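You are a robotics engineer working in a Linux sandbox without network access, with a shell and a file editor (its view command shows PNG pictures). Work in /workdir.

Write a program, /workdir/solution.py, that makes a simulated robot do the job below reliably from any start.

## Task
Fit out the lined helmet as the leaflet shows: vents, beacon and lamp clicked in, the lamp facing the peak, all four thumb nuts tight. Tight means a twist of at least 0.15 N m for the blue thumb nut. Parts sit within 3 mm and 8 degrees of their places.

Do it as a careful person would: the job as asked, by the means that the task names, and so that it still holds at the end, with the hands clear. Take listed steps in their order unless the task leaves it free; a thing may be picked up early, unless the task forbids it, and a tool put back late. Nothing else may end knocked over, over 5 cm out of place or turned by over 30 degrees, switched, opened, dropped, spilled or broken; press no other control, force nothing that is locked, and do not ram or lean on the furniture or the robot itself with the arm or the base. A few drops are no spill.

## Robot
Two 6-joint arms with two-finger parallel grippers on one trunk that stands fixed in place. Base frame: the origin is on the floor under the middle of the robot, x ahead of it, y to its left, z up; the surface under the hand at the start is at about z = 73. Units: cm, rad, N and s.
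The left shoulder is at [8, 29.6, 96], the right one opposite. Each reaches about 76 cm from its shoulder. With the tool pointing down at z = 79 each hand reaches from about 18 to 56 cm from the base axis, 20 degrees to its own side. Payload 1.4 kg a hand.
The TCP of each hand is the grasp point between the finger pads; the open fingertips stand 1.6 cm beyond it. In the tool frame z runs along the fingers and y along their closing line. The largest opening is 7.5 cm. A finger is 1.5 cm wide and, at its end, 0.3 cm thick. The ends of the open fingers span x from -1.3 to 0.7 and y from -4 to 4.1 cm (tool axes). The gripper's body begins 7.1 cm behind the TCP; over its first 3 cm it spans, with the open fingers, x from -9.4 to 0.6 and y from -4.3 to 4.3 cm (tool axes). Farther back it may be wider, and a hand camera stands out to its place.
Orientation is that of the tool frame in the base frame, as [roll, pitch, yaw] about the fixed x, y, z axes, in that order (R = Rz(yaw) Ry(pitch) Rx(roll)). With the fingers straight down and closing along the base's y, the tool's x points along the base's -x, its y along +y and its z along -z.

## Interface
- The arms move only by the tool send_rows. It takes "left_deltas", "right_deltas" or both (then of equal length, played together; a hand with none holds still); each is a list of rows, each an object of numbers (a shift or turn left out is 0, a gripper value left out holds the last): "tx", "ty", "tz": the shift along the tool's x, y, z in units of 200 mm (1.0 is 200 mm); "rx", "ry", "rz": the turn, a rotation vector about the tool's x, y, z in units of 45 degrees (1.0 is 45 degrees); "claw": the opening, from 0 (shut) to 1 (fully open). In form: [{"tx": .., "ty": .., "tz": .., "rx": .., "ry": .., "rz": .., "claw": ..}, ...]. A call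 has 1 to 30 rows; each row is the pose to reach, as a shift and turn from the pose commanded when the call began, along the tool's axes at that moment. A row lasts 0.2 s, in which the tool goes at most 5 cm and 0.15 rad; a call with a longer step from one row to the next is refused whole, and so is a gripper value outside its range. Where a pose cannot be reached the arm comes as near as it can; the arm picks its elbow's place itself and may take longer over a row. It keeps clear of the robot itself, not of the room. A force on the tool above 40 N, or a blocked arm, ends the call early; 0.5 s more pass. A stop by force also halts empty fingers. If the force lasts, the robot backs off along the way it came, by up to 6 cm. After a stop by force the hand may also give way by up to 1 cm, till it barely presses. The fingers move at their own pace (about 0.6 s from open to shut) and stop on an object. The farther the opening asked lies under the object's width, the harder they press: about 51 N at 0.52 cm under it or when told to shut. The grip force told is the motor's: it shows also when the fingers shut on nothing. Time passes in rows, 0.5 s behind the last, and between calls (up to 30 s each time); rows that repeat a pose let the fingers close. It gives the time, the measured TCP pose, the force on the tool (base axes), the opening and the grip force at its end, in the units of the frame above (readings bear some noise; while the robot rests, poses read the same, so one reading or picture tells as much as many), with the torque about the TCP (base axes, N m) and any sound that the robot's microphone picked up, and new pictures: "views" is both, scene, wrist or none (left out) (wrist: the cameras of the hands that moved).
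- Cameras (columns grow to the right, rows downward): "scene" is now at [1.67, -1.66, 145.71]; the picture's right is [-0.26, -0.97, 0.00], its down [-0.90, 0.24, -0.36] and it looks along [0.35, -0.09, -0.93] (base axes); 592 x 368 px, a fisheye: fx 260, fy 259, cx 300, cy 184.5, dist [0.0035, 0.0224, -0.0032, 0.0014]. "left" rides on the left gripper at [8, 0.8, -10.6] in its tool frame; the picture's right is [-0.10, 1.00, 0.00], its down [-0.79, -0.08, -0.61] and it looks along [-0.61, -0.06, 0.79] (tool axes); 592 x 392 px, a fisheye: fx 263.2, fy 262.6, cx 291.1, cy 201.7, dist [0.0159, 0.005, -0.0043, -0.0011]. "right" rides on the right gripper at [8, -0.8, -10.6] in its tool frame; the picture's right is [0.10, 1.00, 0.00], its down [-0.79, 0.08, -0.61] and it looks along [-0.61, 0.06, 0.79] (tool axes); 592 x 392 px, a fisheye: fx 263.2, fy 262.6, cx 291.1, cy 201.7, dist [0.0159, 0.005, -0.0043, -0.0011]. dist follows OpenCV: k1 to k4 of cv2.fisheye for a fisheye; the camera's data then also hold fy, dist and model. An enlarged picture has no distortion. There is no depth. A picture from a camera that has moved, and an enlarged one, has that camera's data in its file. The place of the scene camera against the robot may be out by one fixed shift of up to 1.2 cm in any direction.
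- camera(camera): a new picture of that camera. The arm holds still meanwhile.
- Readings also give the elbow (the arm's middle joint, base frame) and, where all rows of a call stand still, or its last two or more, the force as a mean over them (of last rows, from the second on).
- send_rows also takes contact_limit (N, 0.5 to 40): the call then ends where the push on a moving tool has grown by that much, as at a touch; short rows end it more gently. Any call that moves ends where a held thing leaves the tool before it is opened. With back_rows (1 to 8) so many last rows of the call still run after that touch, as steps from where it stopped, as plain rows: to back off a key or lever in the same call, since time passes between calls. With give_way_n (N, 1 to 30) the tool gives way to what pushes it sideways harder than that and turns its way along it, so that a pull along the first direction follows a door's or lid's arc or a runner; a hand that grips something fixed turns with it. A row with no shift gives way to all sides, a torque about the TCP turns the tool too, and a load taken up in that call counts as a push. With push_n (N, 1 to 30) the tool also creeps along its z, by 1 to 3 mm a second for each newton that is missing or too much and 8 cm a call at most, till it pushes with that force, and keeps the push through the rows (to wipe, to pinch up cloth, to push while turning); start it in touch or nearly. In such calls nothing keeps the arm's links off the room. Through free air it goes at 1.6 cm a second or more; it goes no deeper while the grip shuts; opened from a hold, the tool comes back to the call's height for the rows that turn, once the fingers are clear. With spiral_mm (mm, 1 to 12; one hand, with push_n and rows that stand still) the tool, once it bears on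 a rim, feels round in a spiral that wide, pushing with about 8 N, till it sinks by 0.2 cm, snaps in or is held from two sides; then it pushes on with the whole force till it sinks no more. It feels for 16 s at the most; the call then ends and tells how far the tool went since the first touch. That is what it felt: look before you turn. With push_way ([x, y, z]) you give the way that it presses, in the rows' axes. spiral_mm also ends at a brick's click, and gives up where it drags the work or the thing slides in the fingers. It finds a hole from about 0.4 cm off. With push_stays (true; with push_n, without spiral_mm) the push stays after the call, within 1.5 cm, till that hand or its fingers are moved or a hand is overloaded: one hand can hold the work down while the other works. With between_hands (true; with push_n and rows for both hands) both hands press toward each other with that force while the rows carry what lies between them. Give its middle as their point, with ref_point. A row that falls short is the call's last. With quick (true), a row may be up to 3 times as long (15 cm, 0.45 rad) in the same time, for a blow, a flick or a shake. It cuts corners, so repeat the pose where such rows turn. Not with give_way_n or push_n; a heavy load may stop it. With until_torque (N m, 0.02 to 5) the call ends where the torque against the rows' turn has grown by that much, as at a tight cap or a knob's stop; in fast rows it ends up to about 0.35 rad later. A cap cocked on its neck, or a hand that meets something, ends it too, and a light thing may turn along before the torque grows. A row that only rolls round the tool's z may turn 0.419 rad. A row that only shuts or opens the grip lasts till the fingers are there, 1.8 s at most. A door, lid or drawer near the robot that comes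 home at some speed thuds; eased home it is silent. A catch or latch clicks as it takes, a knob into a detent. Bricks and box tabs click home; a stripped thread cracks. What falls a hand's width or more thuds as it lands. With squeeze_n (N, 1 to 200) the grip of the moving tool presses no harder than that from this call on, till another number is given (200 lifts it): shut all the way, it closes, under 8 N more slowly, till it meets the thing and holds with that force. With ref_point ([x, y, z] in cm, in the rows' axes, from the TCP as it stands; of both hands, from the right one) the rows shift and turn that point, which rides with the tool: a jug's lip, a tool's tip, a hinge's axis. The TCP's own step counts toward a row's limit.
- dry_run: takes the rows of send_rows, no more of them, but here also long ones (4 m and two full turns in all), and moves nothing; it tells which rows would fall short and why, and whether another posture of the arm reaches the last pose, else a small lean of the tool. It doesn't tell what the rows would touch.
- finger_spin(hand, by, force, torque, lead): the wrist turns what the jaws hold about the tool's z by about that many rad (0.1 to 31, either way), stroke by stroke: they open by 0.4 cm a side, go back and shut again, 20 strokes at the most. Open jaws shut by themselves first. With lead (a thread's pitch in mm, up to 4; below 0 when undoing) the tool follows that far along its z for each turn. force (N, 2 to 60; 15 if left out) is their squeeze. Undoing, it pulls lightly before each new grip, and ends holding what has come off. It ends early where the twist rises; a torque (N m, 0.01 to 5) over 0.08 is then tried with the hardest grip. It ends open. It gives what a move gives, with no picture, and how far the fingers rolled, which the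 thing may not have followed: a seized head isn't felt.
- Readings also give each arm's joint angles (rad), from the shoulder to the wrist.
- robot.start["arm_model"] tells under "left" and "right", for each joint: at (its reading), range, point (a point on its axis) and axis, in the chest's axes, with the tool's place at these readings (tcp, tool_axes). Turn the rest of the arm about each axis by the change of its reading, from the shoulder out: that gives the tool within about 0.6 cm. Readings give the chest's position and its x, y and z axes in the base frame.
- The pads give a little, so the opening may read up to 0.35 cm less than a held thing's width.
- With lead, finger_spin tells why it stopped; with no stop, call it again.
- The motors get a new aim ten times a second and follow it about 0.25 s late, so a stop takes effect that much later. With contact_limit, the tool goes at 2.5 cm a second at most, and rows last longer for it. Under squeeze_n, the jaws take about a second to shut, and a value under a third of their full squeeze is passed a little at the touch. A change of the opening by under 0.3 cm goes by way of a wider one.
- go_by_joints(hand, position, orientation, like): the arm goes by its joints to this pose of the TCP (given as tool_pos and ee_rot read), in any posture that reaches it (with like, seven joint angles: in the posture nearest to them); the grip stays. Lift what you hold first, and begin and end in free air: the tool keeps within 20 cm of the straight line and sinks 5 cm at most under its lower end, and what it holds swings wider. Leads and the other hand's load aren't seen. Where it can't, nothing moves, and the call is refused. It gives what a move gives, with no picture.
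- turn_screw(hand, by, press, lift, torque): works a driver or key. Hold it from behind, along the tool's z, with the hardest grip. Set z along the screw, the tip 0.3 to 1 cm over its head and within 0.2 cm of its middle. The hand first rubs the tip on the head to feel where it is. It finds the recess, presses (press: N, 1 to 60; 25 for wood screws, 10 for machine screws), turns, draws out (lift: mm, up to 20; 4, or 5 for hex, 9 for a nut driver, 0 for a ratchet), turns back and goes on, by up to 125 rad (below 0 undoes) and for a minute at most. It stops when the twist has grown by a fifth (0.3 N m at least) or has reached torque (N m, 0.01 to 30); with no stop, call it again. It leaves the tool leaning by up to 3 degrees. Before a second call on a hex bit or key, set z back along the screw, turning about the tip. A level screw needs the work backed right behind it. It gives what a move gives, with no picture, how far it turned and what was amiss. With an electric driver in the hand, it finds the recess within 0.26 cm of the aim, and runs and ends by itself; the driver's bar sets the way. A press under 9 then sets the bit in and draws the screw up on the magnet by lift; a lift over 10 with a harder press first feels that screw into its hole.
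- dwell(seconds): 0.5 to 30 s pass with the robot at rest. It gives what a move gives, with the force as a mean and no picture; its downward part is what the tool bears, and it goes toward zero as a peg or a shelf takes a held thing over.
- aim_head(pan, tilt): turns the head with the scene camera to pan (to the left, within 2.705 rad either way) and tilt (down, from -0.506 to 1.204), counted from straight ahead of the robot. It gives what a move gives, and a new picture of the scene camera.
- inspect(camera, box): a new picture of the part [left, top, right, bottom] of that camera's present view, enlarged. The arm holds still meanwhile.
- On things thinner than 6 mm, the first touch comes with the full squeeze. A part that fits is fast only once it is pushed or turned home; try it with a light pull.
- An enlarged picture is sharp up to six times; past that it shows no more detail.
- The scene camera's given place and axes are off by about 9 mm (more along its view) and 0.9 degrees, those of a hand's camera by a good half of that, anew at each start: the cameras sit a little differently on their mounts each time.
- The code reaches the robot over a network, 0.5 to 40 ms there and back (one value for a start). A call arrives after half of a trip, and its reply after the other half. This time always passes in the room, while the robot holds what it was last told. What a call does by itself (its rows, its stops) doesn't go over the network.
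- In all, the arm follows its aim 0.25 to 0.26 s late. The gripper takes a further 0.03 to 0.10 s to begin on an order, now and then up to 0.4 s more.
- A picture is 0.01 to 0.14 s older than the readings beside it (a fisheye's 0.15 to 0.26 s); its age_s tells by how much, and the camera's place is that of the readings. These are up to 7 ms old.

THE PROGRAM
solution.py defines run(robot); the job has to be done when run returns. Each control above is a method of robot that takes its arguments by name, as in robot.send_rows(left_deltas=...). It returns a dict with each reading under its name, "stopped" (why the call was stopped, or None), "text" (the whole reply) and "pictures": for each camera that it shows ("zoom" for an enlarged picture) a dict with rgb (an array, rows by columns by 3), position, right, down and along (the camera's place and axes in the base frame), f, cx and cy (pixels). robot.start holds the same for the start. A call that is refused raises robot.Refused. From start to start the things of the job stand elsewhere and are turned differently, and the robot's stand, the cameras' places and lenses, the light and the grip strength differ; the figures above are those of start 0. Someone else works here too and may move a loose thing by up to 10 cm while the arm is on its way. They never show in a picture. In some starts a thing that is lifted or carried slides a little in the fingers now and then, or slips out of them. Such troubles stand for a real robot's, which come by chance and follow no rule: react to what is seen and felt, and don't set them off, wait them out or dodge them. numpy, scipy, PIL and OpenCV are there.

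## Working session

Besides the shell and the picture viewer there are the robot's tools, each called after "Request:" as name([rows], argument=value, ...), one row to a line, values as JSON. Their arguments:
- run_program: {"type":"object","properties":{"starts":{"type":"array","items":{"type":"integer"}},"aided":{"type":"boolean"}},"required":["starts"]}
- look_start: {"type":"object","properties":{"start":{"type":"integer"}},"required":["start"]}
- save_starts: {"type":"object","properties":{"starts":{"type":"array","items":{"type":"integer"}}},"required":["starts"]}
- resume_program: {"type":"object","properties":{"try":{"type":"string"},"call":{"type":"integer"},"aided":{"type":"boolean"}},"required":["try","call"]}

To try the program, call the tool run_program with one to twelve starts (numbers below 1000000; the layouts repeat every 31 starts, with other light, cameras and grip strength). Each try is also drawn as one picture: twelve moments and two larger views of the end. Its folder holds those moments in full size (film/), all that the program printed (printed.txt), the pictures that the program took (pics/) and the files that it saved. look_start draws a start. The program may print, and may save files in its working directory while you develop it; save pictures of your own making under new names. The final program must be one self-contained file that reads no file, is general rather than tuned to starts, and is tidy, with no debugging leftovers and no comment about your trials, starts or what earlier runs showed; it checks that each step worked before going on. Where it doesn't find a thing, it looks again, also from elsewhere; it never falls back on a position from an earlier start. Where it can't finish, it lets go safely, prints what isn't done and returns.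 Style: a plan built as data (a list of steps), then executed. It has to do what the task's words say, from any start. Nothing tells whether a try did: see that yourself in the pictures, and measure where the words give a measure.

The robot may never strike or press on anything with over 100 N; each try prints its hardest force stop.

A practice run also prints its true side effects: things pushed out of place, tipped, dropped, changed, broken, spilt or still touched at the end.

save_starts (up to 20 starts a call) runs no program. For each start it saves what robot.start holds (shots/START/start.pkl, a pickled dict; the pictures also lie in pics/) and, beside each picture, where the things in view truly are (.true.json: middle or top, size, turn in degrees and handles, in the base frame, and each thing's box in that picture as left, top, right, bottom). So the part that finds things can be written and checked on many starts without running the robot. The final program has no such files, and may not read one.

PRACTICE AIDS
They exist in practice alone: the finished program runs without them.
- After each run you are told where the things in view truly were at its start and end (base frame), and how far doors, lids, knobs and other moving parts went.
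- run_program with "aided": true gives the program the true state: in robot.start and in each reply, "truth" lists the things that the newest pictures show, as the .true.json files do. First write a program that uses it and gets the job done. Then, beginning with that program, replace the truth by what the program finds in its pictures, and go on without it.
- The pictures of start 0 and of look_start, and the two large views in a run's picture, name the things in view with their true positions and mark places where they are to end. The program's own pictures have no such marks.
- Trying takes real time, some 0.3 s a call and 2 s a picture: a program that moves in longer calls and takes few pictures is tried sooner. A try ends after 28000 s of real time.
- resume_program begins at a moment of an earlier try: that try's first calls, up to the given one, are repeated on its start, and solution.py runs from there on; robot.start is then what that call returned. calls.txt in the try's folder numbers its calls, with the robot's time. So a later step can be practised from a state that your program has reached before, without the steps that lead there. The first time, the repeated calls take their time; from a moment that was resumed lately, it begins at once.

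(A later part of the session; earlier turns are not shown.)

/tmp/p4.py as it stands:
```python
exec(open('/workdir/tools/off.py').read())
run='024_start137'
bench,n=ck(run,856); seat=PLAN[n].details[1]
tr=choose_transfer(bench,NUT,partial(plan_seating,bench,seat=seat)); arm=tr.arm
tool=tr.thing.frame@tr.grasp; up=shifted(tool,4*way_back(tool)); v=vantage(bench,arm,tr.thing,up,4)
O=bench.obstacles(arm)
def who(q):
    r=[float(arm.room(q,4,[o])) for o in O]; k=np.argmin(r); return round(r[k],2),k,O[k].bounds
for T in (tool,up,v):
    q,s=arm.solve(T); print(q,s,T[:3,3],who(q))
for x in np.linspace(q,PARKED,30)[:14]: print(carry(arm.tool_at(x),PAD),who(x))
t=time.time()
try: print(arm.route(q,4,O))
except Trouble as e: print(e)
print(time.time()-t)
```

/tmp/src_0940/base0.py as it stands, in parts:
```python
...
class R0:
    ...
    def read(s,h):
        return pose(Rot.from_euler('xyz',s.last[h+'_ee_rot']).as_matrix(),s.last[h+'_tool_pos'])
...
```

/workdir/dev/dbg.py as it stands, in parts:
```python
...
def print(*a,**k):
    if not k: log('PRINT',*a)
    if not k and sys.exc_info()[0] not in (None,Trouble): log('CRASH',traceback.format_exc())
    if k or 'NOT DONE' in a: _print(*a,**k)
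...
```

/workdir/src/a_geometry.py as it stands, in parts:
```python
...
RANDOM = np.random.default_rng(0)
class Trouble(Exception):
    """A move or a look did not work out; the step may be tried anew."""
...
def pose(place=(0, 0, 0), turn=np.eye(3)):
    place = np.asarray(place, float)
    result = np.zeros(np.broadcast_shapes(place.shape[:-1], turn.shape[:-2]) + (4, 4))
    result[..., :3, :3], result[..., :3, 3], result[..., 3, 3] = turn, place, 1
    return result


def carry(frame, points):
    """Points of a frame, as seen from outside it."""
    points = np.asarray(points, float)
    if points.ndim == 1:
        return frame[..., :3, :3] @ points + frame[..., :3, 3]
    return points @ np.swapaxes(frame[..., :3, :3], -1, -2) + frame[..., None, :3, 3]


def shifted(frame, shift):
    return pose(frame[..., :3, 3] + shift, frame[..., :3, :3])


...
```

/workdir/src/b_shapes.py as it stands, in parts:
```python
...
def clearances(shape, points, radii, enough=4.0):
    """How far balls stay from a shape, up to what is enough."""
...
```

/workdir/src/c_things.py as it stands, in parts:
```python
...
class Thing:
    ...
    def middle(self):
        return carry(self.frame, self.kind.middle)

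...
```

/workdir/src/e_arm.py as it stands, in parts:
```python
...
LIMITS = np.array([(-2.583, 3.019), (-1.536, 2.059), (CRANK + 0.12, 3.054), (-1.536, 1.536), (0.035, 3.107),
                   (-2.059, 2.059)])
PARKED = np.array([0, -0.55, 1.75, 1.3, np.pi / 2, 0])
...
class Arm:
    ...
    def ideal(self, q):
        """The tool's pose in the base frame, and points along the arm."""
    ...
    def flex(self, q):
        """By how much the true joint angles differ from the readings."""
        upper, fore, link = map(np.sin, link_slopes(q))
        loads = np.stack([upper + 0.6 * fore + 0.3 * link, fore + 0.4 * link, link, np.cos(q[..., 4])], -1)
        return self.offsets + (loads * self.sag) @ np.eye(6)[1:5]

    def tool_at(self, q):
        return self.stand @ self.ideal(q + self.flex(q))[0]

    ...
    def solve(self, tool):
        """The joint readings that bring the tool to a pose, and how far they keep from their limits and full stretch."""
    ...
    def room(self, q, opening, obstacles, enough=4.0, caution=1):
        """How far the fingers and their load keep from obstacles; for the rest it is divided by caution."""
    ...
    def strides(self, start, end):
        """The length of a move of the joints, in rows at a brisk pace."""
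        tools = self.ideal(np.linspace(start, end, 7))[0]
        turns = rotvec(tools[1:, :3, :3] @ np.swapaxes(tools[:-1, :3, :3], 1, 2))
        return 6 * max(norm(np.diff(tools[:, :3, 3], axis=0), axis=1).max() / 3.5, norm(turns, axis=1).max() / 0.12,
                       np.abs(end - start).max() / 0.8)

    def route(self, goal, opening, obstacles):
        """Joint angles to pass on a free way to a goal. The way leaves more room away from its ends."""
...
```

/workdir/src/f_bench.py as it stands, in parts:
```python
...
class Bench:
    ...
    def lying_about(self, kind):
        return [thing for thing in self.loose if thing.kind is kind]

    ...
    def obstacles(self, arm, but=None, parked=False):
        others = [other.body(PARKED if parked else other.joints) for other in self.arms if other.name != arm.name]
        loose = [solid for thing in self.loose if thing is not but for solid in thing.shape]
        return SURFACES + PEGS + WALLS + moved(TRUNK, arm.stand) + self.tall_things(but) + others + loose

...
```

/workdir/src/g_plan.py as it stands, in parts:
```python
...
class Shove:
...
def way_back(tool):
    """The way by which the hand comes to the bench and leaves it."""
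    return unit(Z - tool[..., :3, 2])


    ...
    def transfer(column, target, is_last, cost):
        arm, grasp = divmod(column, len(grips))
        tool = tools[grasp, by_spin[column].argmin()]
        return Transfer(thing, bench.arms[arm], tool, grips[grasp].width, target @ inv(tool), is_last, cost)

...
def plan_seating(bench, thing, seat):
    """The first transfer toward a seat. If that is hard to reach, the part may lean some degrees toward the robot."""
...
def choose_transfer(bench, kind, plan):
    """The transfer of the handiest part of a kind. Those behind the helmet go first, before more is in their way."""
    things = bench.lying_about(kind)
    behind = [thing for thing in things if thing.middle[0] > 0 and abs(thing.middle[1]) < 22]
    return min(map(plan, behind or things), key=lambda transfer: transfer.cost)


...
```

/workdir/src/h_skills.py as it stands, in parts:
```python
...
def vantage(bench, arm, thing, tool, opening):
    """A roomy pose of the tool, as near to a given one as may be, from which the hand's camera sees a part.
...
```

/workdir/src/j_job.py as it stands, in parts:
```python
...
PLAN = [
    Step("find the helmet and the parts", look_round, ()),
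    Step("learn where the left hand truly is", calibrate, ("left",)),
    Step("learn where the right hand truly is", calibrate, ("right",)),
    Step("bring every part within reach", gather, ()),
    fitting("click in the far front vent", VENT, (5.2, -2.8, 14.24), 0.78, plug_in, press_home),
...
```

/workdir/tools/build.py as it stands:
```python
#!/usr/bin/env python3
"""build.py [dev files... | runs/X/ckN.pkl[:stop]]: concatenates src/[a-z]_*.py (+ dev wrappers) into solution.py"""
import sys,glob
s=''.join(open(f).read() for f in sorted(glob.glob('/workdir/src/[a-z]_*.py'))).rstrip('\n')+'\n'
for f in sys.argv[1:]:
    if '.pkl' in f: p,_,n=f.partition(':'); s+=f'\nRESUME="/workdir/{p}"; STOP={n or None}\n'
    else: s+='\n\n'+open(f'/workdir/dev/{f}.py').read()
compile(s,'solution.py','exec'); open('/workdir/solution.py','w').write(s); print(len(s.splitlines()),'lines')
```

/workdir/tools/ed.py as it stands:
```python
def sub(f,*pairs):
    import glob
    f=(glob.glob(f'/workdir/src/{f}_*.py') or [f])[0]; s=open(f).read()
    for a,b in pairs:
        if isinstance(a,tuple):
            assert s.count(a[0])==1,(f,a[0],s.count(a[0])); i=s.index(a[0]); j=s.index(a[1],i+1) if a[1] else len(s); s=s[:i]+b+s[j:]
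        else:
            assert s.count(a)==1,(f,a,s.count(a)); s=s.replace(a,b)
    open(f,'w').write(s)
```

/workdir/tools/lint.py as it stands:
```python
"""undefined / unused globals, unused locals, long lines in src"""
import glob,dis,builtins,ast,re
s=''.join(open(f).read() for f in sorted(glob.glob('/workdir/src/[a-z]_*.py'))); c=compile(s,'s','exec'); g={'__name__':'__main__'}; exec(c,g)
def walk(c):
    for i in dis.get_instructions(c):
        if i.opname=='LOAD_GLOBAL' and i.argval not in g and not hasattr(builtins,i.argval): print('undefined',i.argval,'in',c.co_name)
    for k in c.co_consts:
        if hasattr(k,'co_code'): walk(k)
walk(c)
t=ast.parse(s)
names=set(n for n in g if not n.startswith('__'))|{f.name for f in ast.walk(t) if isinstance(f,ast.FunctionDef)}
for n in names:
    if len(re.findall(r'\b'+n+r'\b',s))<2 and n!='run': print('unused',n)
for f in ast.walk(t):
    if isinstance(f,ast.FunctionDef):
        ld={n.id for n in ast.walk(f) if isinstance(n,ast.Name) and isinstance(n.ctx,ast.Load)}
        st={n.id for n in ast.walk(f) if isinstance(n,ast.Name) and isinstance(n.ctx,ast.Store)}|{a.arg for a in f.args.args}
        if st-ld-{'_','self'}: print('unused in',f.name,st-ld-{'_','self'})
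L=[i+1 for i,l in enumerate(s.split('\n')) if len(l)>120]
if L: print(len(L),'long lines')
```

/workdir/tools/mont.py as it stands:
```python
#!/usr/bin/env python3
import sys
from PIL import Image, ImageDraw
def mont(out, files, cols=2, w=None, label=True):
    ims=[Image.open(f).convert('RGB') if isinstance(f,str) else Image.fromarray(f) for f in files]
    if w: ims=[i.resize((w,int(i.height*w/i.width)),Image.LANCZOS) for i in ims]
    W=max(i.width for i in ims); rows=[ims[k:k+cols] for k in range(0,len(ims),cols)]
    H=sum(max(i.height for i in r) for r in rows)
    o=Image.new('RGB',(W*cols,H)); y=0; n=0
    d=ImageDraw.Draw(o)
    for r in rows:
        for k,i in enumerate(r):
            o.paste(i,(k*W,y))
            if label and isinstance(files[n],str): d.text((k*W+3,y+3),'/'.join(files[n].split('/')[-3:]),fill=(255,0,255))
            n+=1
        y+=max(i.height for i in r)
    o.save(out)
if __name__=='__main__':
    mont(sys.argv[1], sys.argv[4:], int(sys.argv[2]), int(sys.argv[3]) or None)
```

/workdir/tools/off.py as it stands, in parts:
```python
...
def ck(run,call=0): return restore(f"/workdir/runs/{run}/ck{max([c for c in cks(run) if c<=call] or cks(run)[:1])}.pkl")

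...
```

View /tmp/m.png

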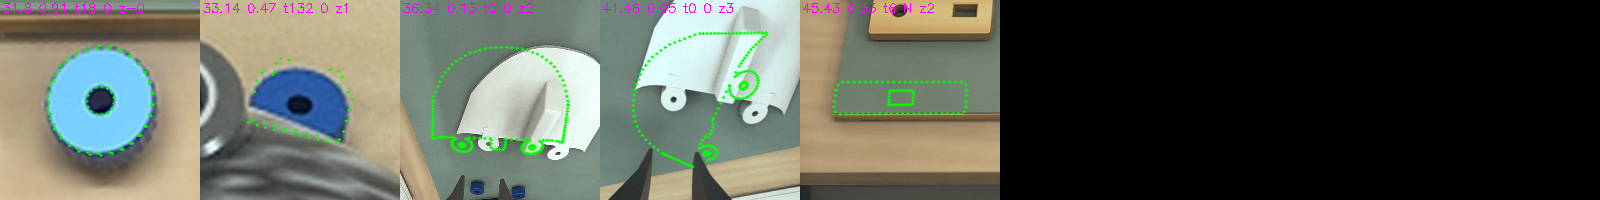

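```bash
cd /workdir && cat >> /tmp/p4.py <<'E'
for T in (tool,up,v):
    q,_=arm.solve(T); t,links=arm.ideal(q+arm.flex(q)); links=carry(arm.stand,links); print(links[-3:],clearances(O[44:51],links,4.8)[-3:],clearances(O[44:51],links,4.8,1.5)[-3:])
E
python3 /tmp/p4.py | sed 's/array//g' | cut -c1-100 | (head -8; tail -10)
```

```text
[1.06 0.86 1.64 0.85 1.4  0.69] 0.6873777575980223 [-19.87 -11.44   2.01] (0.19, 11, (([-58.7 , -56.
[1.05 0.78 1.6  0.97 1.4  0.68] 0.5639470609247336 [-19.39 -11.65   5.98] (0.24, 11, (([-58.7 , -56.
[1.03 1.02 1.24 1.31 1.39 0.54] 0.22645144249493332 [-18.12 -11.73   6.04] (1.14, 11, (([-58.7 , -56
[-18.49 -11.45   5.09] (1.14, 11, (([-58.7 , -56.3 ,   4.16]), ([-20.4 ,  36.45,  13.07])))
[-17.08 -11.16   6.64] (0.38, 47, (([ -7.37, -13.23,  13.28]), ([-5.17, -8.5 , 13.85])))
[-15.71 -10.75   8.17] (-0.39, 45, (([ -6.21, -17.34,  13.28]), ([ 5.58, -9.77, 14.2 ])))
[-14.4  -10.22   9.7 ] (0.17, 47, (([ -7.37, -13.23,  13.28]), ([-5.17, -8.5 , 13.85])))
[-13.15  -9.57  11.22] (-0.08, 44, (([-5.05, -9.81, 13.  ]), ([-2.85, -7.61, 14.2 ])))
```

```bash
cd /workdir && python3 - <<'E'
import sys; sys.path.insert(0,'tools')
from ed import sub
sub('e',(("    def route(","    # Moves."),'''    def route(self, goal, opening, obstacles):
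        """Joint angles to pass on a free way to a goal. The way leaves more room away from its ends."""
        ends = np.array([self.joints, goal])
        places, tight = self.tool_at(ends)[:, :3, 3], self.room(ends, opening, obstacles)

        def free_part(start, end):
            shares = np.sin(np.linspace(0, np.pi / 2, int(5 * self.strides(start, end)) + 5)) ** 2
            way = start + np.outer(shares, end - start)
            gone = norm(self.tool_at(way)[:, None, :3, 3] - places, axis=2)
            wanted = (np.minimum(0.7 * care * tight, tight - 0.1) + 0.12 * care * gone).min(1)
            blocked = np.flatnonzero(self.room(way, opening, obstacles) < np.minimum(wanted, 3 * care))
            return way[blocked[0] * 3 // 4] if len(blocked) else end

        for care in (1, 0.6, 0.35):
            way = connect(ends, free_part)
            if way:
                return way
        raise Trouble(f"no free way for the {self.name} arm")

'''),
("class Arm:",'''def connect(ends, free_part):
    """Grows trees of joint angles from two ends till they meet, and gives the shortened way, if any.

    It needs to be told how far a straight move gets.
    """
    start, goal = ends
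    if free_part(start, goal) is goal:
        return [goal]
    trees = [[start]], [[goal]]
    for count in range(300):
        near = trees[count % 2][RANDOM.integers(len(trees[0]))][-1]
        onward = RANDOM.uniform(0, 0.5, 2) @ (np.array([ends[1 - count % 2], PARKED]) - near)
        target = near + onward * (count % 6 < 4) + RANDOM.normal(0, 0.1 + count / 1500, 6)
        target = np.clip(target, LIMITS[:, 0] + 0.15, LIMITS[:, 1] - 0.15)
        for tree in trees:
            branch = min(tree, key=lambda way: norm(way[-1] - target))
            tree.append(branch + [free_part(branch[-1], target)])
        if trees[0][-1][-1] is trees[1][-1][-1]:
            rest, way = trees[0][-1][1:] + trees[1][-1][-2::-1], [start]
            while rest:
                far = next(k for k in reversed(range(len(rest))) if not k or free_part(way[-1], rest[k]) is rest[k])
                way, rest = way + [rest[far]], rest[far + 1:]
            return way[1:]
    return []


class Arm:'''))
sub('g',(("def choose_transfer","def plan_hold"),'''def choose_transfer(bench, kind, plan):
    """The transfer of the handiest part of a kind. Those by the helmet go first, before more is in their way."""
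    things = bench.lying_about(kind)
    near = [thing for thing in things if abs(thing.middle[1]) < 22]
    behind = [thing for thing in near if thing.middle[0] > 0]
    return min(map(plan, behind or near or things), key=lambda transfer: transfer.cost)


'''))
E
cat > /tmp/p9.py <<'E'
exec(open('/workdir/tools/off.py').read())
bench,n=ck('024_start137',856); seat=PLAN[n].details[1]; nut=bench.loose[1]; bench.loose.pop()
for p in [(-20.1,-11.3,0),(-20.1,-11.3,0),(-19,-16,0),(-15,-10,1.2),(-13,-5,1.2),(-19,0,0),(15,-8,0),(15,-14,0),(8,-16,1.2),(0,-20,1.2),(-8,-16,1.2),(16,2,0)]:
    nut.frame=pose(p); tr=plan_seating(bench,nut,seat); arm=tr.arm
    if np.isinf(tr.cost): print(p,'inf'); continue
    tool=nut.frame@tr.grasp; up=shifted(tool,4*way_back(tool)); v=vantage(bench,arm,nut,up,4); O=bench.obstacles(arm); out=[]
    for q in (arm.solve(v)[0],arm.solve(shifted(tool,2*way_back(tool)))[0],PARKED):
        t=time.time()
        try: out.append(len(arm.route(q,4,O)))
        except Trouble as e: out.append('NO')
        arm.joints=q; out.append(round(time.time()-t,1))
    print(p,arm.name,round(tr.cost,1),out)
E
OMP_NUM_THREADS=1 python3 /tmp/p9.py
```

```text
(-20.1, -11.3, 0) left 2.9 [2, 0.5, 1, 0.0, 2, 2.5]
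(-20.1, -11.3, 0) left 2.9 [3, 1.4, 1, 0.0, 3, 0.1]
(-19, -16, 0) left 6.6 [3, 0.5, 1, 0.0, 3, 1.1]
(-15, -10, 1.2) left 0.6 [2, 0.3, 1, 0.0, 2, 0.1]
(-13, -5, 1.2) left 1.5 [2, 0.3, 1, 0.0, 2, 0.4]
(-19, 0, 0) inf
(15, -8, 0) left 1.6 [1, 0.0, 1, 0.0, 1, 0.0]
(15, -14, 0) right 0.8 [1, 0.0, 1, 0.0, 1, 0.0]
(8, -16, 1.2) right 1.8 [1, 0.0, 1, 0.0, 1, 0.0]
(0, -20, 1.2) right 1.8 [1, 0.0, 1, 0.0, 1, 0.0]
(-8, -16, 1.2) left 2.0 [3, 1.0, 1, 0.0, 2, 0.3]
(16, 2, 0) left 0.6 [1, 0.0, 1, 0.0, 1, 0.0]
```

```bash
cd /workdir && python3 tools/build.py dbg && python3 tools/lint.py; wc -l src/*.py; ls runs | tail -15
```

```text
2401 lines
7 long lines
    99 src/a_geometry.py
    93 src/b_shapes.py
    93 src/base0.py
   189 src/c_things.py
   228 src/d_vision.py
   336 src/e_arm.py
   346 src/f_bench.py
   320 src/g_plan.py
   273 src/h_skills.py
   193 src/i_fitting.py
   156 src/j_job.py
  2326 total
023_start94
023_start95
023_start96
024_start124
024_start126
024_start127
024_start129
024_start131
024_start133
024_start134
024_start136
024_start137
024_start138
024_start139
024_start94
```

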